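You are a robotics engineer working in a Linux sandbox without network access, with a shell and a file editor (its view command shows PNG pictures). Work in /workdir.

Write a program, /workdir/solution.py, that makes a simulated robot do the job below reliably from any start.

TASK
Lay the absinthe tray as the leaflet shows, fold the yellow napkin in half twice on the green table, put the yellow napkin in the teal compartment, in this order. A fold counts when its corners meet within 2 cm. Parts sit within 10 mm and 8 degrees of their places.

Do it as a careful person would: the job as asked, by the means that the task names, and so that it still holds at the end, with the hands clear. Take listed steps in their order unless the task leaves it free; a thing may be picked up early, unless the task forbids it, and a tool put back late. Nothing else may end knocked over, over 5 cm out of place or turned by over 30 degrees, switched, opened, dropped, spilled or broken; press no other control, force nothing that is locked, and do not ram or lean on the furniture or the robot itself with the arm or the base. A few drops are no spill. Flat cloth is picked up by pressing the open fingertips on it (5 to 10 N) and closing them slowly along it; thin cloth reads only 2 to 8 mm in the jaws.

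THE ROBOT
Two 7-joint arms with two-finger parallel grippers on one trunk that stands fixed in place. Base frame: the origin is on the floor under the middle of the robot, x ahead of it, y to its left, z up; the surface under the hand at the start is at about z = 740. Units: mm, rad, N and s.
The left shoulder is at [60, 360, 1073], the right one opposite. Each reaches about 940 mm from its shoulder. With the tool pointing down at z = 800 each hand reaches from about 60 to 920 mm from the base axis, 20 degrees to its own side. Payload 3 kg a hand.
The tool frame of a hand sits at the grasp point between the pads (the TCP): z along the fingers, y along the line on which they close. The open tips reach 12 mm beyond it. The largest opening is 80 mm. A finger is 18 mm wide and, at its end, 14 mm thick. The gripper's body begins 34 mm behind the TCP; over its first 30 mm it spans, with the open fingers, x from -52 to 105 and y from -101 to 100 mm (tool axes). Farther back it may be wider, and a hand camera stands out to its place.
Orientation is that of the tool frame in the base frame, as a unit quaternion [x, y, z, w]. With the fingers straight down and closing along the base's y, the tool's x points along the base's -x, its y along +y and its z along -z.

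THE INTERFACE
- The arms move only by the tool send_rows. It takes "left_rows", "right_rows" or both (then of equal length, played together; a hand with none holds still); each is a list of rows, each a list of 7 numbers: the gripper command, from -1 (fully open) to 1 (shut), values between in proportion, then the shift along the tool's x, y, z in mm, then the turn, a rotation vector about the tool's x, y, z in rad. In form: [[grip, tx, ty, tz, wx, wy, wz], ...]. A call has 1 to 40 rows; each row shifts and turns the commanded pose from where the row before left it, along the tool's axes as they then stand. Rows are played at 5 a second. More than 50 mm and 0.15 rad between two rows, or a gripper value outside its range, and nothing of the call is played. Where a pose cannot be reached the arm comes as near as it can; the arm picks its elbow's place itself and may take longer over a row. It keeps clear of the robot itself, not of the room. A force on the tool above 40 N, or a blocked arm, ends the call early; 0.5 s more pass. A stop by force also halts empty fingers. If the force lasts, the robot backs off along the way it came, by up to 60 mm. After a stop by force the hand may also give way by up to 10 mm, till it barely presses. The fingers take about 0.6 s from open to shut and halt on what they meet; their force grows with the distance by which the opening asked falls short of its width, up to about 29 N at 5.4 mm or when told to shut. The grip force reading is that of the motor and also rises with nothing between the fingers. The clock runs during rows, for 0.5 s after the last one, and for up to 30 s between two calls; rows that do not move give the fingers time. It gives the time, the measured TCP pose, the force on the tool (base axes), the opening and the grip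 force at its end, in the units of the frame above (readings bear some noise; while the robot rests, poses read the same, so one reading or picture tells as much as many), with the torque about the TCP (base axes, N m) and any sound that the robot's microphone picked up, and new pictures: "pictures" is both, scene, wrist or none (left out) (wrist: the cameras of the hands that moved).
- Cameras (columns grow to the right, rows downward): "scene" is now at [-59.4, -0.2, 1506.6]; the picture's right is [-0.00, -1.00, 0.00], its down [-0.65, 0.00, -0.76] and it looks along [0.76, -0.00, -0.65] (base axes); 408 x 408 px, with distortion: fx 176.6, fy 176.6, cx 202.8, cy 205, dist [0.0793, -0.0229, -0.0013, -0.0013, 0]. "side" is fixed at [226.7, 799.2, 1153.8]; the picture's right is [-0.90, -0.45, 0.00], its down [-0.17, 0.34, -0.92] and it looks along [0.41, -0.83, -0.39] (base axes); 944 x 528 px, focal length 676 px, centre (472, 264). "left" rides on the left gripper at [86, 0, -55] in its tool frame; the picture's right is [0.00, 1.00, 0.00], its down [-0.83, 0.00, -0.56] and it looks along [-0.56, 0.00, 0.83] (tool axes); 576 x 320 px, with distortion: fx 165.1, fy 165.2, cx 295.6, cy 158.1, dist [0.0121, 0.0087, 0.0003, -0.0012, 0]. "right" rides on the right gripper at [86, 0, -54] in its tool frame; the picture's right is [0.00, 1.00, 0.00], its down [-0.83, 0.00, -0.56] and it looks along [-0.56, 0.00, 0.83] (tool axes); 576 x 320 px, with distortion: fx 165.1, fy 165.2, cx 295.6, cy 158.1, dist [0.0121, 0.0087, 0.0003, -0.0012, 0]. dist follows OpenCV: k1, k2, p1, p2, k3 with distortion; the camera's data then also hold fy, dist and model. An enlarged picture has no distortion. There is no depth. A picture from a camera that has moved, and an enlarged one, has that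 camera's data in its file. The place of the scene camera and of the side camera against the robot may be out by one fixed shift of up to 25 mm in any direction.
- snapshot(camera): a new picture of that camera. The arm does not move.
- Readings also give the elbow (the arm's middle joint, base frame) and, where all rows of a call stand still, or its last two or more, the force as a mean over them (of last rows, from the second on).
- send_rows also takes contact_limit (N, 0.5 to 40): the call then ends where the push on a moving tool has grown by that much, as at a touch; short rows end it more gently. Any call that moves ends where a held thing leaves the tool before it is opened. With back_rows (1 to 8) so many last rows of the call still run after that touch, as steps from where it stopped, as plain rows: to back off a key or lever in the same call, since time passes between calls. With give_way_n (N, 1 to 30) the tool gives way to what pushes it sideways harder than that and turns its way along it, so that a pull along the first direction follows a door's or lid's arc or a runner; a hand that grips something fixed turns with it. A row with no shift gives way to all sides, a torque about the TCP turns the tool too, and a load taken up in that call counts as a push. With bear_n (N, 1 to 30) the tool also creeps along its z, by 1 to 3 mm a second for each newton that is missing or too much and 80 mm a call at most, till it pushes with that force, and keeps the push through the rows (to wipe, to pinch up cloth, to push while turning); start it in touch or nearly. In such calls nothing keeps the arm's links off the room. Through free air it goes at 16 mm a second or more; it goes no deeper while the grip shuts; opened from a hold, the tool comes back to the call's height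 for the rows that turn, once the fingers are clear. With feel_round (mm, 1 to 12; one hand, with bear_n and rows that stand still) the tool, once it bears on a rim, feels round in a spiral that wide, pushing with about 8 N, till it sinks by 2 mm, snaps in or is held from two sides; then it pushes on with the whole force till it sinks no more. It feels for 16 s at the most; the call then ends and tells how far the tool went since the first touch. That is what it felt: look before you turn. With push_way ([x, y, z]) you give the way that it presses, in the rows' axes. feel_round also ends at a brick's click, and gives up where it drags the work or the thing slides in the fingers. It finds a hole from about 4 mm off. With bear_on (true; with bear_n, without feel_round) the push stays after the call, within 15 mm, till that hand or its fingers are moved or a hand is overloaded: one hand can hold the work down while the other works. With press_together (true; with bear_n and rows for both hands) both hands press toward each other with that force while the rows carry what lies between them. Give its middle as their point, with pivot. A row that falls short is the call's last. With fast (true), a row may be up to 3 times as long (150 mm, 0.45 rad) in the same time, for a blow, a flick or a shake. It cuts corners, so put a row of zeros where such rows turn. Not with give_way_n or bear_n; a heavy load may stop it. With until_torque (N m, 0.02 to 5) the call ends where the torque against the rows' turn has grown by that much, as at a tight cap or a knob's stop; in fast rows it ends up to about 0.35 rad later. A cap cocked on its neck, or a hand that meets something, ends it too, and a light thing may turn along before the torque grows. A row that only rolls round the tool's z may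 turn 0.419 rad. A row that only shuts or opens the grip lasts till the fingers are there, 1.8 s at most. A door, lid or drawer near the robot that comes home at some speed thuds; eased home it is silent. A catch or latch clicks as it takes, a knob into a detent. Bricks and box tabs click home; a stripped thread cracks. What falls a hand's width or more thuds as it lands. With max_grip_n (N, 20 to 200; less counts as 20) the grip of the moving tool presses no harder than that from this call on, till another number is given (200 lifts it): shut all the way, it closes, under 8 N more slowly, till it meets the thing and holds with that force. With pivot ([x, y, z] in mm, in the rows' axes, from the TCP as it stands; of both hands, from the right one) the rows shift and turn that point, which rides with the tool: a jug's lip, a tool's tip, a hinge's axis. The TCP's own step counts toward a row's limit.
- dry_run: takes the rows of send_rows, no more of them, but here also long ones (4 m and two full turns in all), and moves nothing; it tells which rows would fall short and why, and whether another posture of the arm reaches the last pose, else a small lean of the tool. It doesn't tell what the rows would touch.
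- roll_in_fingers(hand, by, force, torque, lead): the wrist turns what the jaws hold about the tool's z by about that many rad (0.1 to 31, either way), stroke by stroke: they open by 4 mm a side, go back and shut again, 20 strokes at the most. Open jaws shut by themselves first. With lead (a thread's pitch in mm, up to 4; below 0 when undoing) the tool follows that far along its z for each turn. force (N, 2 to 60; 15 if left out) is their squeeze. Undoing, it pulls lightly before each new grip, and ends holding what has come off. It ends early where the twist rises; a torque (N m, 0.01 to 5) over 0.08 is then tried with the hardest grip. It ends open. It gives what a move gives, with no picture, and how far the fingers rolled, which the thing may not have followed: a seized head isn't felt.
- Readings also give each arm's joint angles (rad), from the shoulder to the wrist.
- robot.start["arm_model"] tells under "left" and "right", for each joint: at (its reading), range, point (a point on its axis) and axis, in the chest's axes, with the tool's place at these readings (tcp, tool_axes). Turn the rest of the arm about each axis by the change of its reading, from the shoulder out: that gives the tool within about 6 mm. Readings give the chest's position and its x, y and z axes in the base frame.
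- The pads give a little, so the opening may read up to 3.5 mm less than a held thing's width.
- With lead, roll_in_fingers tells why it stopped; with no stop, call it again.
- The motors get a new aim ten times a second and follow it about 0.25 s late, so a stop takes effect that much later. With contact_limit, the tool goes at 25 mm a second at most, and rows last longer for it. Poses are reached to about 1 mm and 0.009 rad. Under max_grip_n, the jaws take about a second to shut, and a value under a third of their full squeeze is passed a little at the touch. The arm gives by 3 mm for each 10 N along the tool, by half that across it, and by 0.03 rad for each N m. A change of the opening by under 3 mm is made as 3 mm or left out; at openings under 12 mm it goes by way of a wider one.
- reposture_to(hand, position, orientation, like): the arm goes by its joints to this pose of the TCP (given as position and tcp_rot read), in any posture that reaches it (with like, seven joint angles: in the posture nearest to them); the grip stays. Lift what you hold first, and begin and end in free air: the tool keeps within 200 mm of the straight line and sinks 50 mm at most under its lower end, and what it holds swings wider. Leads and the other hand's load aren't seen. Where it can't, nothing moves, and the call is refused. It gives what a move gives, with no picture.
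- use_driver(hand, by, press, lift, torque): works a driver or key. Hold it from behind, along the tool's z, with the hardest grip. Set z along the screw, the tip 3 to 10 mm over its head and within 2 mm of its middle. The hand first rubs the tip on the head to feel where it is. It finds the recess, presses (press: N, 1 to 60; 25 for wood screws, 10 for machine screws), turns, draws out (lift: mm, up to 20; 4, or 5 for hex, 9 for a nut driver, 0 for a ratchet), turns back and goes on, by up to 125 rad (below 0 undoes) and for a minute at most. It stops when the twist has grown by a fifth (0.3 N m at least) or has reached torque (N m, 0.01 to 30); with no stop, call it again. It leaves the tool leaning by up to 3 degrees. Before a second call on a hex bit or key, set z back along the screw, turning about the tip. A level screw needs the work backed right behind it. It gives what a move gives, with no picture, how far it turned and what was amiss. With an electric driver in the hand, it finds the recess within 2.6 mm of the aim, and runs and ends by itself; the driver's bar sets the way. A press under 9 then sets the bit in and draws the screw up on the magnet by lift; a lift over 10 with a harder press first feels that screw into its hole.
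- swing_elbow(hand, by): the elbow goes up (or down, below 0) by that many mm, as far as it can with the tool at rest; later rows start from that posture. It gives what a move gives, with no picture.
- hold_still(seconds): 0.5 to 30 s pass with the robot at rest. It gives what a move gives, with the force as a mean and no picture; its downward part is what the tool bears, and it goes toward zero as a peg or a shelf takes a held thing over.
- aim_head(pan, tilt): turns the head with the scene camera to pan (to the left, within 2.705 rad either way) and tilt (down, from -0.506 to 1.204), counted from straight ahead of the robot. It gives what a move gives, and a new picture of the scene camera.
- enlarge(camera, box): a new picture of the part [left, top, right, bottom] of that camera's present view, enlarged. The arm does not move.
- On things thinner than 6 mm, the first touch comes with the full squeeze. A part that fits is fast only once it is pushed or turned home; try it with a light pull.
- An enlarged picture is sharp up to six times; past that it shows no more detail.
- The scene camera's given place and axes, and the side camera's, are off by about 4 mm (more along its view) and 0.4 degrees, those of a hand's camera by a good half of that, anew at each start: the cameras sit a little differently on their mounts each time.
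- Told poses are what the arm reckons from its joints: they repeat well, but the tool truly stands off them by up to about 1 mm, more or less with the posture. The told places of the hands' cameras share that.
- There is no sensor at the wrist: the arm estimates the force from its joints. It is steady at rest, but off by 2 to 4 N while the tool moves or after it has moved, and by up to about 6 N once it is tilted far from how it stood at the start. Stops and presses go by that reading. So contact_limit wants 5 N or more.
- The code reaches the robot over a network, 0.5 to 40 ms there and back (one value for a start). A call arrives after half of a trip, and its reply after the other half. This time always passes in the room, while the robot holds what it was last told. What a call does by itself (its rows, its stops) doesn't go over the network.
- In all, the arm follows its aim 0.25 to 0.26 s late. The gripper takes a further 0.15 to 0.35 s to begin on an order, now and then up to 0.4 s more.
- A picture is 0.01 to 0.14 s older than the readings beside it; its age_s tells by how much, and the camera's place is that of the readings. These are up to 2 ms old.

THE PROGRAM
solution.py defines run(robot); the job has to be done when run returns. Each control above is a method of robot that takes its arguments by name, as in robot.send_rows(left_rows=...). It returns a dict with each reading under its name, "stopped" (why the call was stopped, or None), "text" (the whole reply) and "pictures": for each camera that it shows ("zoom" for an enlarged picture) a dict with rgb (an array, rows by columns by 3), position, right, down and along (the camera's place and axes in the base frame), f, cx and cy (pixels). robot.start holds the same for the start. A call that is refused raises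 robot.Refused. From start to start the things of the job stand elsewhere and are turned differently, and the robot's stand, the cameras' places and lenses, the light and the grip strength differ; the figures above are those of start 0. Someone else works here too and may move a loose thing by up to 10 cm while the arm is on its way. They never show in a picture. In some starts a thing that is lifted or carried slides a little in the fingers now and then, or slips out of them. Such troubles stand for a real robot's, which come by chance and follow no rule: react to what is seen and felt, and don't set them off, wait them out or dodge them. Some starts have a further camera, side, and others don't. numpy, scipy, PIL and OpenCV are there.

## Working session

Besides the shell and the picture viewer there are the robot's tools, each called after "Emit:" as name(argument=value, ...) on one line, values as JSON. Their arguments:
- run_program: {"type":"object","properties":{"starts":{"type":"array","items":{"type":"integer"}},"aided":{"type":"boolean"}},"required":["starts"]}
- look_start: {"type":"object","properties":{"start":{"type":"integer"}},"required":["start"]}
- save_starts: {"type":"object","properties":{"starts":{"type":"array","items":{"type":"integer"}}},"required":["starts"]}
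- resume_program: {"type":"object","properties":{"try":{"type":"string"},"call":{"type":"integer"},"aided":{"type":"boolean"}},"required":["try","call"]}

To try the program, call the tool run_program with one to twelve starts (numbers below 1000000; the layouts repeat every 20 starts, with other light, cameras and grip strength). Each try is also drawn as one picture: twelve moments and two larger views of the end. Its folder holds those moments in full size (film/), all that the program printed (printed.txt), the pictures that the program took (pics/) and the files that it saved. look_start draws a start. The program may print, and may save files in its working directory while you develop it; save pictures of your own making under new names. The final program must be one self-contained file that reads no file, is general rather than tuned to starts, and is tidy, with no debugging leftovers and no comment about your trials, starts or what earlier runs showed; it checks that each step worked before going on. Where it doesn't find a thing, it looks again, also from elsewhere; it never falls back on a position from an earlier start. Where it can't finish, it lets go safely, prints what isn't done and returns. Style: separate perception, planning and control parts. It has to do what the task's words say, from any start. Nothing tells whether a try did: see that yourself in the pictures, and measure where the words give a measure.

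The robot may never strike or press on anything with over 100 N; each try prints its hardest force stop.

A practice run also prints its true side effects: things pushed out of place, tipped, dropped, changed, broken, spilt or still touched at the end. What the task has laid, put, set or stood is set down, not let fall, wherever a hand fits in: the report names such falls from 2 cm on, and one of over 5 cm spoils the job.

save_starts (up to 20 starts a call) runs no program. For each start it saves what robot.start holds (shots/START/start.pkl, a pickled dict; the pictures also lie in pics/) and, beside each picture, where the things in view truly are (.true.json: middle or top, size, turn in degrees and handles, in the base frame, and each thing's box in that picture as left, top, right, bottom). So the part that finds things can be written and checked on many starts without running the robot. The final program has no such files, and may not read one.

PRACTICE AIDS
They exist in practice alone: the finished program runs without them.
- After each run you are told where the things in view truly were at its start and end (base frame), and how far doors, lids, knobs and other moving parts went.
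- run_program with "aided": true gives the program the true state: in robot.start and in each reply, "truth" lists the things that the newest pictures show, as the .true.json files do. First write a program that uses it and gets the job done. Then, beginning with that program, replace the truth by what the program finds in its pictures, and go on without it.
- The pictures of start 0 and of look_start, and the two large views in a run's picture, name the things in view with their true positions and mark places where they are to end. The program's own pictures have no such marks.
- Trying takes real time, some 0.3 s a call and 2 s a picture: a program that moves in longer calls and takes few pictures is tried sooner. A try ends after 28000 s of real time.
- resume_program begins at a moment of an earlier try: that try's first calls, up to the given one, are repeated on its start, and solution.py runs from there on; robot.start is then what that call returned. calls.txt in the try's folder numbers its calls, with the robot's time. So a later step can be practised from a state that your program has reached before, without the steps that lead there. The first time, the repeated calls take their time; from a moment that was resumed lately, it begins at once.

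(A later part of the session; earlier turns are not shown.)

```bash
cd /workdir; cat dev/trace.py; grep -h -E 'NAP (strip|folded|end|hanging|diagonal|over)' runs/08[123]*/log.txt | cut -c1-200
```

```text
# ---- dev tracing
import pickle, os, time, traceback
KEYS = dict(carafe='carafe', saucer='saucer', glass='glass', spoon='slotted spoon', cube='cube', rest='rest', tray='tray', leaflet='leaflet', table='table', napkin='napkin')
def log(*a):
    open('log.txt', 'a').write(' '.join(np.array2string(x, precision=1, suppress_small=True, separator=',').replace(' ', '').replace('\n', '') if isinstance(x, np.ndarray) else '%.2f' % x if isinstance(x, float) else str(x) for x in a) + ' #%d\n' % getattr(DEV, 'calls', 0))
def true_frames(truth):
    out = {}
    for t in truth or []:
        for k, e in KEYS.items():
            if not t['name'].endswith(e): continue
            if k == 'napkin': out[k] = np.array(t['own_corners']); out['napkin_c'] = np.array(t['centre']); continue
            if k == 'table': out[k] = np.array([t['top'][0] - 350, t['top'][1], 740, 0.]); continue
            yaw = t['yaw'] * DEG + dict(spoon=math.pi, rest=math.pi / 2, leaflet=math.pi / 2).get(k, 0)
            f = np.array([*t['centre'][:2], t['foot_top_z'][0], wrap(yaw)])
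            if k == 'leaflet': f = placed(f, (-96.5, 0, 0, 0))
            out[k] = f
    return out
class DEV: truth = {}; n = 0; w = None; tag = ''; raw = []
def variant(tag):
    for i in range(999):
        try: os.mkdir('/tmp/var_%s_%d' % (tag, i)); return i
        except FileExistsError: pass
def hook(cls, name, before=None, after=None):
    f = getattr(cls, name)
    def g(self, *a, **k):
        if before: before(self, *a, **k)
        t = time.process_time(); r = f(self, *a, **k); DEV.cpu = time.process_time() - t
        if after: after(self, r, *a, **k)
        return r
    setattr(cls, name, g)
def _shoot(self, box):
    r = self.robot.enlarge(camera=self.name, box=list(map(float, box))); z = dict(r['pictures']['zoom']); DEV.raw = r.get('truth') or []; DEV.truth.update(true_frames(DEV.raw))
    os.makedirs('v', exist_ok=True); z['rgb'] = cv2.imencode('.png', z['rgb'])[1]; hand = self.name in HANDS
    pickle.dump(dict(pic=z, hand=self.name, tag=DEV.tag, truth=dict(DEV.truth), seen=list(true_frames(DEV.raw)), raw=DEV.raw, pose=self.stance()[0] if hand else None, opening=self.stance()[1] if hand else None, scene={k: v.copy() for k, v in DEV.w.scene.items()}), open('v/%03d_%s.pkl' % (DEV.n, DEV.tag), 'wb')); DEV.n += 1
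    return r['pictures']['zoom']
Camera.shoot = _shoot
def err(name, f):
    if name not in DEV.truth: return f
    d = f - DEV.truth[name]; d[3] = wrap(d[3], 2 * math.pi / SYMMETRY.get(name, 2 if name == 'rest' else 1)) / DEG * (SYMMETRY.get(name) != 24)
    return d * [1, name != 'table', 1, 1]
def nap(tag, *more):
    if 'napkin' not in DEV.truth: return log('NAP', tag, *more)
    C = DEV.truth['napkin']; L = seen_from([*C.mean(0), bearing(DEV.truth['napkin_c'] - C.mean(0)) + 45 * DEG], C)
    log('NAP', tag, 'S %.1f' % max(np.linalg.norm(a - b) for a in C for b in C), L[[0, 3, 2, 1], :2].round().astype(int), *more)
_locate = locate
def locate(name, *a):
    DEV.m = _locate(name, *a); return DEV.m
def settag(t): return lambda s, *a, **k: setattr(DEV, 'tag', t + ('_' + a[1] if t in ('find', 'hover') else ''))
for n_, t_ in dict(glance='survey', look_at='find', has_moved='hover', lying='lying', napkin_sides='side', corner='corner', measure_edge='edge', nearest_tip='tips', napkin_in_tray='end').items(): hook(Eyes, n_, settag(t_))
hook(Worker, '__init__', after=lambda s, r, *a: setattr(DEV, 'w', s))
hook(Eyes, 'confirm', after=lambda s, r, name, views, frame, reach, *a, **k: log('  see' if r else '  MISS', name, len(views), reach, 'fit', DEV.m.fit, 'err', err(name, DEV.m.frame), 'moved %.0f' % distance(frame, DEV.m.frame)))
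hook(Eyes, 'recognise', after=lambda s, r, name, views: log('  rec' if r else '  NOTFOUND', name, 'fit', DEV.m.fit, 'err', err(name, s.scene.get(name, DEV.m.frame)), 'cpu', DEV.cpu))
hook(Eyes, 'has_moved', after=lambda s, r, hand, name: log('  HASMOVED' if r else '  stays', name, 'best', DEV.m.fit, err(name, DEV.m.frame), 'open', DEV.w.arms.opening(hand)))
hook(Eyes, 'napkin_sides', after=lambda s, r: log('NAP sides err', (r - DEV.truth.get('napkin', 0))[:, :2]))
def _lying(s, r, hand, folds):
    if folds == 1 and 'napkin' in DEV.truth: log('NAP strip %.2f' % (area(r) / 9e4), 'y %.0f' % s.napkin[:, 1].mean(), seen_from([*s.napkin[3], 0], DEV.truth['napkin'])[[0, 3, 2, 1], :2].round().astype(int), 'hang %.0f' % (DEV.truth['table'][0] - DEV.truth['napkin'][:, 0].min()))
hook(Eyes, 'lying', after=_lying)
hook(Eyes, 'measure_edge', after=lambda s, r, *a: log('NAP edge err', err('table', s.scene['table'])[0] if 'table' in DEV.truth else ''))
hook(Eyes, 'nearest_tip', after=lambda s, r, p: 'napkin' in DEV.truth and log('NAP push hand', DEV.w.arms.pose('left')[:2], 'true x-F %.0f' % (DEV.truth['napkin'][:, 0].min() - s.scene['table'][0]), 'heading %.0f' % (bearing(DEV.truth['napkin_c'] - DEV.truth['napkin'].mean(0)) / DEG), 'seen', r[:2], 'expected', p[:2]))
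hook(Eyes, 'folded_napkin', after=lambda s, r, *a: nap('folded', 'way %.0f' % (bearing(r[1] - r[0]) / DEG), 'B', seen_from(DEV.B, DEV.truth['napkin'])[[0, 3, 2, 1], :2].round().astype(int) if 'napkin' in DEV.truth and abs(bearing(r[1] - r[0])) > 1 else ''))
hook(Eyes, 'corner', after=lambda s, r, h, p, way: way == math.pi and nap('over', 'hang %.0f' % (s.scene['table'][0] - r[0]), 'y %.0f' % r[1]))
hook(Eyes, 'napkin_in_tray', after=lambda s, r, *a: nap('end', r, 'centre', (seen_from(DEV.truth['tray'], DEV.truth['napkin_c']) - COMPARTMENT) if 'napkin' in DEV.truth else '', 't', DEV.w.arms.reading['time_s']))
hook(NapkinFolder, 'check_pinches', before=lambda s, *a: log('NAP pinch', s.arms.opening('left'), s.arms.opening('right')))
hook(NapkinFolder, 'clamp', after=lambda s, r, *a: log('NAP clamp', r, *[s.arms.opening(h) for h in a[0]], 'lean %.0f' % (s.arms.pose('right')[5] / DEG), 'F', np.array(s.arms.reading['right_contact_force'])))
hook(Planner, 'next_transfer', after=lambda s, m, name, n: log('PLAN', name, m.hand, 'cost %.1f' % m.cost, 'spot', m.spot, 'yaw %.0f pitch %.0f rel roll %.0f spin %.0f' % (wrap(m.grasp[3] + s.scene[name][3]) / DEG, m.grasp[4] / DEG, m.release[5] / DEG, m.spin / DEG), 'cpu %.1f' % DEV.cpu))
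def _played(self, r, paths, **kw):
    for h, p in paths.items():
        e = self.pose(h)[:3] - p[-1][:3]
        if (r or np.linalg.norm(e) > 4) and 'bear_n' not in kw: log('  STOP', h, str(r)[:70], e, self.pose(h), self.angles(h), [t[:150] for t in self.reading['text'].split('\n') if 'short' in t])
hook(Arms, 'play', after=_played)
hook(Arms, 'reposture', after=lambda s, r, hand, pose, like: r or log('  REFUSED reposture', hand, pose))
def _inspected(s, r, n, hand):
    T = DEV.truth
    e = seen_from(T['tray'], T[n]) - [*PLACES[n], 0] if n in T else np.zeros(4); e[3] = wrap(e[3], 2 * math.pi / SYMMETRY[n]) / DEG * (SYMMETRY[n] < 24)
    log('LAID' if r else 'OFF', n, 'misfit', float(s.planner.misfit(n)), 'true', e, 't', s.arms.reading['time_s'])
hook(TrayLayer, 'inspect', after=_inspected)
hook(ClothPlanner, 'first_laying', after=lambda s, r, *a: log('LANE F', s.scene['table'][0], r[-1][:2], 'later %.1f' % s.later_cost(r[-1][1] + 57), 'cpu %.1f' % DEV.cpu))
_print = print
def print(*a, **k): _print(*a, **k); log('PRINT', *a)
hook(Arms, 'press', before=lambda s, hand, force, touch: log('NAP press', hand, force))
hook(Eyes, 'strip_end', before=settag('B'), after=lambda s, r, e: log('NAP B', seen_from(e, r)[:2], '%.1f' % ((r[3] - e[3]) / DEG), seen_from(r, DEV.truth['napkin'])[[0, 3], :2].round().astype(int) if 'napkin' in DEV.truth else '') or setattr(DEV, 'B', r))
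hook(TrayLayer, 'measure_tray', before=lambda s: setattr(DEV, 'tag', 'rings'))
def hang(tag, s):
    DEV.tag = 'hang'; s.eyes.head.look(s.arms.pose('right')[:3] - UP * 80, 300); p = s.arms.pose('right')
    if 'napkin_c' in DEV.truth: log('NAP', tag, 'centre in hand', seen_from(p[:4], DEV.truth['napkin_c']), 'corners', seen_from(p[:4], DEV.truth['napkin'].mean(0)), 'lean', p[4:] / DEG)
def _wait(s, r, hands, rows, **k):
    if DEV.calls and list(hands) == ['right'] and s.opening('right') < 12 and 'cube' in DEV.w.laid + DEV.skip: hang('hanging', DEV.w); hang('hanging', DEV.w)
DEV.skip = []
hook(Arms, 'wait', after=_wait)
def _clamped(s, r, *a):
    if r and 'napkin' in DEV.truth: log('NAP diagonal %.1f' % (bearing(DEV.truth['napkin_c'] - DEV.truth['napkin'].mean(0)) / DEG), 'off %.1f' % (DEV.truth['napkin'].mean(0)[1] - s.arms.pose('right')[1]))
hook(NapkinFolder, 'take_corners', after=_clamped)
def _laid(s, r, *a):
    if 'napkin' not in DEV.truth: return
    f = placed(DEV.truth['tray'], (*COMPARTMENT, 0)); c = seen_from(f, DEV.truth['napkin'].mean(0)); f[3] += round((bearing(c) - 45 * DEG) / (90 * DEG)) * 90 * DEG + 45 * DEG
    log('NAP lies centre', seen_from(f, DEV.truth['napkin_c']), 'corners', seen_from(f, DEV.truth['napkin'].mean(0)), 'way %.0f' % (wrap(f[3]) / DEG))
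hook(Eyes, 'napkin_in_tray', after=_laid)
REPLAY = None
class Tape:
    """Records replies; with REPLAY = (folder, n) the first n calls are answered from that folder's tape."""
    def __init__(s, robot):
        s.robot, s.Refused, s.out, s.n = robot, robot.Refused, open('tape.pkl', 'wb'), 0
        s.src = REPLAY and open(REPLAY[0] + '/tape.pkl', 'rb'); s.start = s.keep(s.read() if REPLAY else robot.start)
    def read(s):
        r = pickle.load(s.src)
        if isinstance(r, dict):
            for p in r.get('pictures', {}).values(): p['rgb'] = cv2.imdecode(p['rgb'], 1)
        return r
    def keep(s, r):
        c = r if isinstance(r, str) else {**r, 'pictures': {k: {**p, 'rgb': cv2.imencode('.png', p['rgb'])[1]} for k, p in (r.get('pictures') or {}).items()}}
        pickle.dump(c, s.out); s.out.flush(); return r
    def __getattr__(s, name):
        def call(**kw):
            s.n += 1; DEV.calls = s.n
            if REPLAY and s.n <= REPLAY[1]: r = s.read()
            else:
                try: r = getattr(s.robot, name)(**kw)
                except s.Refused as e: r = str(e)
            if isinstance(s.keep(r), str): raise s.Refused(r)
            return r
        return call
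DEV.calls = 0
_run = run
def run(robot):
    try:
        if 'setup' in globals(): setup()
        _run(robot if os.path.isdir('/tmp/fake') and os.getcwd().startswith('/tmp/fake') else Tape(robot))
    except Exception: log(traceback.format_exc()); print('EXC')
NAP strip 0.50 y 34 [[4,2],[-6,-6],[-301,-7],[-300,-3]] hang 29 #130
NAP folded S 13.6 [[-4,5],[8,-1],[-1,-4],[-3,0]] way -142 B [[23,-3],[16,-14],[13,-5],[18,-4]] #155
NAP folded S 13.3 [[-4,5],[8,0],[-1,-5],[-2,0]] way -7 B  #164
NAP folded S 13.4 [[-4,5],[8,-1],[-1,-5],[-3,1]] way 6 B  #179
NAP over S 13.4 [[-4,5],[8,-1],[-1,-5],[-3,1]] hang 20 y 124 #180
NAP folded S 13.4 [[-4,5],[8,-1],[-1,-5],[-3,1]] way 6 B  #185
NAP folded S 13.0 [[-4,5],[8,-1],[-2,-5],[-2,0]] way 6 B  #200
NAP over S 13.0 [[-4,5],[8,-1],[-2,-5],[-2,0]] hang 27 y 125 #201
NAP diagonal 6.0 off -0.3 #205
NAP hanging centre in hand [6.2,0.2,-87.2] corners [1.4,-0.,7.5] lean [-0.3,-0.3] #210
NAP hanging centre in hand [6.7,-0.6,-87.2] corners [1.4,-0.,7.5] lean [-0.3,-0.3] #211
NAP end S 28.5 [[-3,0],[7,-16],[-2,10],[-1,6]] True centre [-3.9,-7.1,6.] t 449.80 #218
NAP strip 0.49 y -24 [[1,0],[-6,-8],[-303,-10],[-302,-8]] hang 28 #269
NAP folded S 11.9 [[-2,5],[8,0],[-3,-4],[-2,0]] way -136 B [[12,-3],[7,-12],[3,-1],[7,-2]] #294
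NAP folded S 13.6 [[-1,5],[8,0],[-4,-5],[-2,0]] way -4 B  #302
NAP folded S 13.6 [[-2,4],[8,0],[-4,-5],[-3,0]] way -15 B  #317
NAP over S 13.6 [[-2,4],[8,0],[-4,-5],[-3,0]] hang 3 y 127 #318
NAP folded S 13.6 [[-2,4],[8,0],[-4,-5],[-3,0]] way -14 B  #323
NAP folded S 13.8 [[-2,4],[8,0],[-4,-5],[-3,0]] way -17 B  #338
NAP over S 13.8 [[-2,4],[8,0],[-4,-5],[-3,0]] hang 34 y 143 #339
NAP diagonal -19.4 off -0.8 #343
NAP hanging centre in hand [-20.8,3.,-75.3] corners [-0.1,0.6,16.5] lean [0.2,0.1] #347
NAP hanging centre in hand [-20.8,3.,-75.3] corners [-0.1,0.6,16.5] lean [0.2,0.1] #348
NAP end S 11.4 [[-2,5],[5,0],[-2,-6],[-1,2]] True centre [-8.4,-10.7,4.] t 671.30 #355
NAP strip 0.48 y 55 [[0,0],[-8,-8],[-304,-11],[-301,-5]] hang 37 #178
NAP folded S 26.4 [[-6,4],[5,0],[4,-10],[-3,6]] way -133 B [[15,-2],[10,-13],[0,-11],[16,-5]] #203
NAP folded S 26.8 [[-6,4],[6,1],[3,-11],[-2,7]] way -1 B  #212
NAP folded S 28.4 [[-6,4],[6,0],[3,-11],[-2,7]] way 12 B  #228
NAP over S 28.4 [[-6,4],[6,0],[3,-11],[-2,7]] hang 36 y 135 #229
NAP diagonal 10.8 off 0.3 #233
NAP hanging centre in hand [31.4,-1.9,-71.2] corners [-2.1,2.6,14.8] lean [16.6,11.] #237
NAP hanging centre in hand [32.2,-2.5,-71.2] corners [-2.1,2.6,14.8] lean [16.6,11.] #238
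NAP end S 27.2 [[-5,6],[4,3],[3,-11],[-3,2]] True centre [18.3,-6.1,3.] t 499.90 #245
NAP strip 0.49 y 36 [[1,1],[-7,-7],[-306,-10],[-302,-6]] hang 29 #179
NAP folded S 12.1 [[-2,4],[8,-1],[-3,-3],[-4,0]] way -136 B [[12,-2],[7,-12],[5,-1],[8,0]] #204
NAP folded S 12.8 [[-2,4],[9,-1],[-3,-3],[-4,0]] way -4 B  #214
NAP folded S 13.0 [[-2,4],[9,0],[-3,-3],[-4,-1]] way 6 B  #229
NAP over S 13.0 [[-2,4],[9,0],[-3,-3],[-4,-1]] hang 37 y 131 #230
NAP diagonal 4.9 off -1.0 #234
NAP hanging centre in hand [7.1,-0.3,-72.9] corners [-0.,-0.1,18.4] lean [0.2,0.2] #242
NAP hanging centre in hand [7.1,-0.3,-72.9] corners [-0.,-0.1,18.4] lean [0.2,0.2] #243
NAP end S 32.7 [[-4,-3],[11,-16],[-4,12],[-3,7]] True centre [-17.1,8.3,8.] t 522.00 #251
NAP strip 0.50 y -4 [[2,1],[-6,-6],[-304,-8],[-301,-5]] hang 20 #315
NAP folded S 10.6 [[-1,6],[6,-2],[-2,-4],[-4,-1]] way -137 B [[6,0],[-2,-7],[-4,0],[-1,3]] #343
NAP folded S 10.4 [[-1,6],[6,-1],[-2,-4],[-3,-1]] way -3 B  #353
NAP folded S 10.3 [[-1,6],[6,-1],[-2,-4],[-3,-1]] way -12 B  #367
NAP over S 10.3 [[-1,6],[6,-1],[-2,-4],[-3,-1]] hang 5 y 136 #368
NAP folded S 10.3 [[-1,6],[6,-1],[-2,-4],[-3,-1]] way -13 B  #372
NAP folded S 10.4 [[-1,6],[7,-1],[-2,-4],[-3,-1]] way -15 B  #388
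NAP over S 10.4 [[-1,6],[7,-1],[-2,-4],[-3,-1]] hang 36 y 154 #389
NAP diagonal -18.3 off 1.8 #394
NAP hanging centre in hand [-21.,0.8,-78.7] corners [-0.4,0.2,13.8] lean [-0.1,0.1] #400
NAP hanging centre in hand [-21.,0.8,-78.7] corners [-0.4,0.2,13.5] lean [-0.1,0.1] #401
NAP end S 14.4 [[-1,7],[9,0],[-2,-7],[-5,-1]] True centre [-5.6,-14.1,4.] t 804.60 #408
NAP strip 0.44 y 34 [[-1,3],[-12,-3],[-284,-13],[-293,-4]] hang 39 #203
NAP strip 0.43 y 35 [[1,1],[-11,-4],[-281,-13],[-293,-7]] hang 40 #218
NAP strip 0.43 y 35 [[0,2],[-9,-5],[-276,-13],[-280,-9]] hang 33 #235
NAP strip 0.50 y -5 [[1,1],[-8,-6],[-306,-9],[-302,-5]] hang 26 #586
NAP folded S 13.1 [[-1,6],[9,-1],[-3,-5],[-4,0]] way -137 B [[8,-1],[1,-11],[-3,1],[2,2]] #611
NAP folded S 13.6 [[0,6],[9,0],[-4,-6],[-4,0]] way -4 B  #621
NAP folded S 13.4 [[0,6],[8,-1],[-4,-5],[-4,-1]] way -6 B  #637
NAP over S 13.4 [[0,6],[8,-1],[-4,-5],[-4,-1]] hang 30 y 120 #638
NAP diagonal -6.5 off -2.8 #642
NAP hanging centre in hand [-12.9,-3.4,-79.7] corners [0.6,1.8,10.] lean [-3.7,7.3] #647
NAP hanging centre in hand [-12.9,-3.4,-79.7] corners [0.6,1.8,10.] lean [-3.7,7.3] #648
NAP end S 14.5 [[-4,8],[4,-1],[0,-6],[-1,-1]] True centre [-10.,-4.9,3.] t 1073.80 #655
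NAP strip 0.50 y -6 [[1,2],[-9,-6],[-307,-13],[-302,-8]] hang 29 #130
NAP folded S 13.0 [[-3,5],[9,0],[-2,-6],[-4,0]] way -137 B [[12,-2],[7,-14],[1,-3],[7,-1]] #157
NAP folded S 12.8 [[-3,5],[8,1],[-2,-6],[-4,0]] way -6 B  #167
NAP folded S 13.6 [[-3,5],[9,1],[-2,-6],[-3,0]] way -15 B  #181
NAP over S 13.6 [[-3,5],[9,1],[-2,-6],[-3,0]] hang 4 y 145 #182
NAP folded S 13.6 [[-3,5],[9,1],[-2,-6],[-3,0]] way -15 B  #187
NAP folded S 13.4 [[-3,5],[8,1],[-2,-6],[-3,0]] way -19 B  #206
NAP over S 13.4 [[-3,5],[8,1],[-2,-6],[-3,0]] hang 29 y 166 #207
NAP diagonal -20.5 off 0.1 #212
NAP hanging centre in hand [-23.1,2.,-79.4] corners [-1.,0.5,10.4] lean [-0.1,-0.] #216
NAP hanging centre in hand [-23.2,1.,-79.4] corners [-1.,0.5,10.4] lean [-0.1,-0.] #217
NAP end S 33.7 [[-6,0],[4,-20],[3,14],[-1,6]] True centre [23.5,-6.3,9.] t 428.40 #224
NAP strip 0.49 y 74 [[2,1],[-8,-5],[-305,-9],[-301,-5]] hang 28 #210
NAP folded S 11.4 [[-1,6],[8,-1],[-3,-4],[-3,-2]] way -139 B [[14,-4],[7,-12],[5,-1],[7,-1]] #236
NAP folded S 11.8 [[-1,6],[8,0],[-3,-4],[-3,-1]] way -5 B  #244
NAP folded S 11.4 [[-1,6],[8,-1],[-3,-4],[-4,-1]] way 14 B  #258
NAP over S 11.4 [[-1,6],[8,-1],[-3,-4],[-4,-1]] hang 17 y 138 #259
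NAP folded S 11.4 [[-1,6],[8,-1],[-3,-4],[-4,-1]] way 14 B  #263
NAP folded S 12.8 [[-1,6],[8,0],[-3,-5],[-3,-1]] way 15 B  #277
NAP over S 12.8 [[-1,6],[8,0],[-3,-5],[-3,-1]] hang 31 y 133 #278
NAP diagonal 15.7 off -2.3 #282
NAP hanging centre in hand [14.1,0.5,-77.5] corners [-2.6,0.4,10.5] lean [-0.1,-0.] #286
NAP hanging centre in hand [13.8,-0.5,-77.5] corners [-2.4,0.3,10.5] lean [-0.1,-0.] #287
NAP end S 19.5 [[0,9],[8,4],[-5,-10],[-3,-3]] True centre [0.9,-8.,4.] t 574.50 #294
NAP strip 0.50 y 34 [[4,2],[-6,-6],[-301,-7],[-300,-3]] hang 29 #130
NAP folded S 13.6 [[-4,5],[8,-1],[-1,-4],[-3,0]] way -142 B [[23,-3],[16,-14],[13,-5],[18,-4]] #155
NAP folded S 13.3 [[-4,5],[8,0],[-1,-5],[-2,0]] way -7 B  #164
NAP folded S 13.4 [[-4,5],[8,-1],[-1,-5],[-3,1]] way 6 B  #179
NAP over S 13.4 [[-4,5],[8,-1],[-1,-5],[-3,1]] hang 20 y 124 #180
NAP folded S 13.4 [[-4,5],[8,-1],[-1,-5],[-3,1]] way 6 B  #185
NAP folded S 13.0 [[-4,5],[8,-1],[-2,-5],[-2,0]] way 6 B  #200
NAP over S 13.0 [[-4,5],[8,-1],[-2,-5],[-2,0]] hang 27 y 125 #201
NAP diagonal 6.0 off -0.3 #205
NAP hanging centre in hand [6.2,0.2,-87.2] corners [1.4,-0.,7.5] lean [-0.3,-0.3] #210
NAP hanging centre in hand [6.7,-0.6,-87.2] corners [1.4,-0.,7.5] lean [-0.3,-0.3] #211
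NAP folded S 12.8 [[-3,5],[8,-1],[-2,-5],[-2,0]] way 20 B  #238
NAP folded S 12.8 [[-4,5],[8,-1],[-2,-5],[-3,0]] way 21 B  #255
NAP over S 12.8 [[-4,5],[8,-1],[-2,-5],[-3,0]] hang 34 y 73 #256
NAP diagonal 22.4 off -0.5 #260
NAP hanging centre in hand [25.2,0.7,-73.6] corners [-0.1,0.1,14.4] lean [-0.2,-0.3] #264
NAP hanging centre in hand [25.2,0.7,-73.6] corners [-0.1,0.1,14.4] lean [-0.2,-0.3] #265
NAP end S 17.1 [[-3,8],[7,1],[-3,-9],[-1,1]] True centre [20.8,6.,4.] t 555.30 #275
NAP strip 0.50 y -25 [[0,1],[-9,-7],[-306,-9],[-303,-6]] hang 26 #39
NAP folded S 13.1 [[-2,5],[9,-1],[-3,-3],[-4,0]] way -138 B [[12,-2],[6,-13],[4,-1],[7,0]] #64
NAP folded S 12.8 [[-3,5],[9,0],[-3,-4],[-4,-1]] way -5 B  #74
NAP folded S 13.4 [[-2,5],[9,0],[-3,-4],[-4,0]] way -6 B  #95
NAP over S 13.4 [[-2,5],[9,0],[-3,-4],[-4,0]] hang 29 y 107 #96
NAP diagonal -6.0 off -1.8 #100
NAP hanging centre in hand [-8.7,0.4,-82.9] corners [-1.2,-0.1,9.6] lean [-0.,-0.2] #104
NAP hanging centre in hand [-8.7,0.4,-82.9] corners [-1.2,-0.1,9.6] lean [-0.,-0.2] #105
NAP folded S 24.9 [[-4,6],[5,1],[2,-7],[-3,-1]] way -7 B  #115
NAP folded S 24.7 [[-4,6],[6,2],[2,-8],[-3,0]] way 6 B  #132
NAP over S 24.7 [[-4,6],[6,2],[2,-8],[-3,0]] hang 35 y 5 #133
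NAP diagonal 6.0 off -1.6 #137
NAP hanging centre in hand [4.1,-1.3,-73.2] corners [-0.,0.9,16.3] lean [-0.2,0.1] #142
NAP hanging centre in hand [4.1,-1.3,-73.2] corners [-0.,0.9,16.3] lean [-0.2,0.1] #143
NAP folded S 23.2 [[-4,1],[8,-12],[-4,7],[0,5]] way -47 B  #153
NAP strip 0.49 y -45 [[3,1],[-6,-6],[-302,-13],[-300,-10]] hang 31 #40
NAP folded S 12.1 [[-2,7],[6,0],[0,-5],[-4,-1]] way -142 B [[31,-4],[23,-12],[19,-5],[24,-2]] #65
NAP folded S 12.1 [[-2,7],[7,0],[-1,-5],[-4,-1]] way -6 B  #75
NAP folded S 12.4 [[-2,7],[7,0],[-1,-5],[-4,-2]] way 5 B  #93
NAP over S 12.4 [[-2,7],[7,0],[-1,-5],[-4,-2]] hang 28 y 43 #94
NAP diagonal 6.3 off -3.9 #98
NAP hanging centre in hand [5.2,0.6,-86.7] corners [-2.,0.1,8.3] lean [0.,-0.2] #102
NAP hanging centre in hand [5.2,1.6,-86.7] corners [-2.,0.1,8.3] lean [0.,-0.2] #103
NAP folded S 16.9 [[-4,9],[5,2],[0,-7],[-1,-4]] way -3 B  #112
NAP folded S 16.4 [[-4,9],[5,2],[0,-7],[-1,-4]] way 7 B  #127
NAP over S 16.4 [[-4,9],[5,2],[0,-7],[-1,-4]] hang 33 y 6 #128
NAP diagonal 9.4 off -3.6 #132
NAP hanging centre in hand [9.6,-0.,-79.] corners [-1.6,0.,11.] lean [0.1,0.] #137
NAP hanging centre in hand [9.6,-0.,-79.] corners [-1.6,0.,11.] lean [0.1,0.] #138
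NAP folded S 19.6 [[-6,2],[10,-10],[-2,6],[0,2]] way -46 B  #146
NAP folded S 19.9 [[-8,1],[10,-8],[-2,5],[0,2]] way -2 B  #154
NAP strip 0.49 y -23 [[0,-1],[-10,-9],[-307,-11],[-303,-5]] hang 26 #41
NAP folded S 13.4 [[-1,5],[9,-2],[-4,-4],[-4,0]] way -137 B [[15,-4],[8,-13],[7,0],[11,0]] #66
NAP folded S 13.7 [[-1,5],[9,-1],[-4,-4],[-4,0]] way -5 B  #76
NAP folded S 14.2 [[-1,5],[9,-1],[-4,-4],[-5,1]] way 2 B  #96
NAP over S 14.2 [[-1,5],[9,-1],[-4,-4],[-5,1]] hang 41 y 82 #97
NAP diagonal 0.0 off 1.0 #101
NAP hanging centre in hand [1.7,0.8,-74.2] corners [1.2,0.3,18.8] lean [-0.1,0.1] #105
NAP hanging centre in hand [1.7,0.8,-74.2] corners [1.2,0.3,18.8] lean [-0.1,0.1] #106
NAP folded S 15.0 [[-1,8],[8,-2],[-3,-6],[-4,0]] way -3 B  #115
NAP folded S 15.0 [[-1,9],[8,-2],[-3,-6],[-3,0]] way 7 B  #132
NAP over S 15.0 [[-1,9],[8,-2],[-3,-6],[-3,0]] hang 39 y 5 #133
NAP diagonal 10.4 off -3.3 #137
NAP hanging centre in hand [9.6,-0.1,-76.] corners [-2.5,-0.2,14.] lean [0.3,-0.1] #142
NAP hanging centre in hand [9.6,-0.1,-76.] corners [-2.5,-0.2,14.] lean [0.3,-0.1] #143
NAP folded S 26.3 [[-6,-1],[14,-12],[-5,7],[-3,6]] way -51 B  #151
NAP folded S 25.0 [[-6,-2],[12,-11],[-4,7],[-3,6]] way -37 B  #160
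NAP folded S 24.6 [[-6,-1],[12,-11],[-5,7],[-2,5]] way -36 B  #168
NAP folded S 24.6 [[-6,-1],[13,-11],[-4,7],[-2,5]] way -35 B  #176
NAP folded S 24.0 [[-6,-1],[13,-10],[-4,6],[-3,5]] way -35 B  #184
NAP folded S 24.0 [[-6,-1],[13,-10],[-4,7],[-2,5]] way -35 B  #193
NAP folded S 24.6 [[-5,-1],[12,-11],[-5,7],[-2,5]] way -35 B  #201
NAP folded S 24.0 [[-5,-1],[12,-10],[-5,7],[-2,5]] way -35 B  #209
NAP folded S 24.0 [[-5,-1],[12,-10],[-5,7],[-2,5]] way -35 B  #217
NAP folded S 24.0 [[-5,-1],[12,-10],[-5,7],[-2,5]] way -35 B  #225
NAP folded S 24.0 [[-5,-1],[12,-10],[-5,7],[-2,5]] way -35 B  #233
NAP folded S 24.0 [[-5,-1],[12,-10],[-5,7],[-2,5]] way -35 B  #241
NAP folded S 25.4 [[-6,-2],[13,-11],[-5,7],[-2,6]] way -34 B  #249
NAP strip 0.49 y -24 [[1,0],[-11,-6],[-305,-8],[-302,-3]] hang 28 #40
NAP folded S 12.1 [[-3,6],[7,-2],[0,-3],[-3,0]] way -139 B [[13,-3],[5,-12],[4,-5],[6,-2]] #65
NAP folded S 12.1 [[-2,6],[7,-2],[-1,-4],[-4,0]] way -3 B  #75
NAP folded S 11.7 [[-2,5],[7,-2],[-3,-4],[-2,0]] way -33 B  #126
NAP folded S 11.2 [[-2,6],[6,-2],[-2,-5],[-2,1]] way -29 B  #134
NAP folded S 11.6 [[-2,6],[6,-2],[-2,-5],[-2,1]] way -29 B  #142
NAP folded S 12.5 [[-2,7],[6,-2],[-2,-6],[-2,1]] way -29 B  #150
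NAP folded S 13.7 [[-2,7],[6,-2],[-2,-6],[-2,1]] way -29 B  #158
NAP folded S 12.7 [[-2,7],[6,-2],[-2,-6],[-2,1]] way -30 B  #166
NAP folded S 13.7 [[-2,7],[6,-2],[-2,-6],[-2,1]] way -30 B  #174
NAP folded S 14.6 [[-2,7],[6,-1],[-3,-7],[-2,1]] way -30 B  #182
NAP folded S 13.9 [[-2,7],[6,-1],[-2,-6],[-2,1]] way -30 B  #190
NAP folded S 13.9 [[-2,7],[6,-1],[-2,-7],[-2,1]] way -30 B  #198
NAP folded S 14.9 [[-2,7],[6,-1],[-2,-7],[-2,1]] way -30 B  #207
NAP folded S 14.9 [[-2,7],[6,-1],[-2,-7],[-2,1]] way -30 B  #215
NAP folded S 14.9 [[-2,7],[6,-1],[-2,-7],[-2,1]] way -31 B  #223
NAP folded S 14.9 [[-2,7],[6,-1],[-2,-7],[-2,1]] way -31 B  #231
NAP folded S 15.6 [[-1,8],[5,-1],[-3,-7],[-1,1]] way -31 B  #239
NAP folded S 14.9 [[-2,7],[6,-1],[-2,-7],[-2,1]] way -31 B  #247
```

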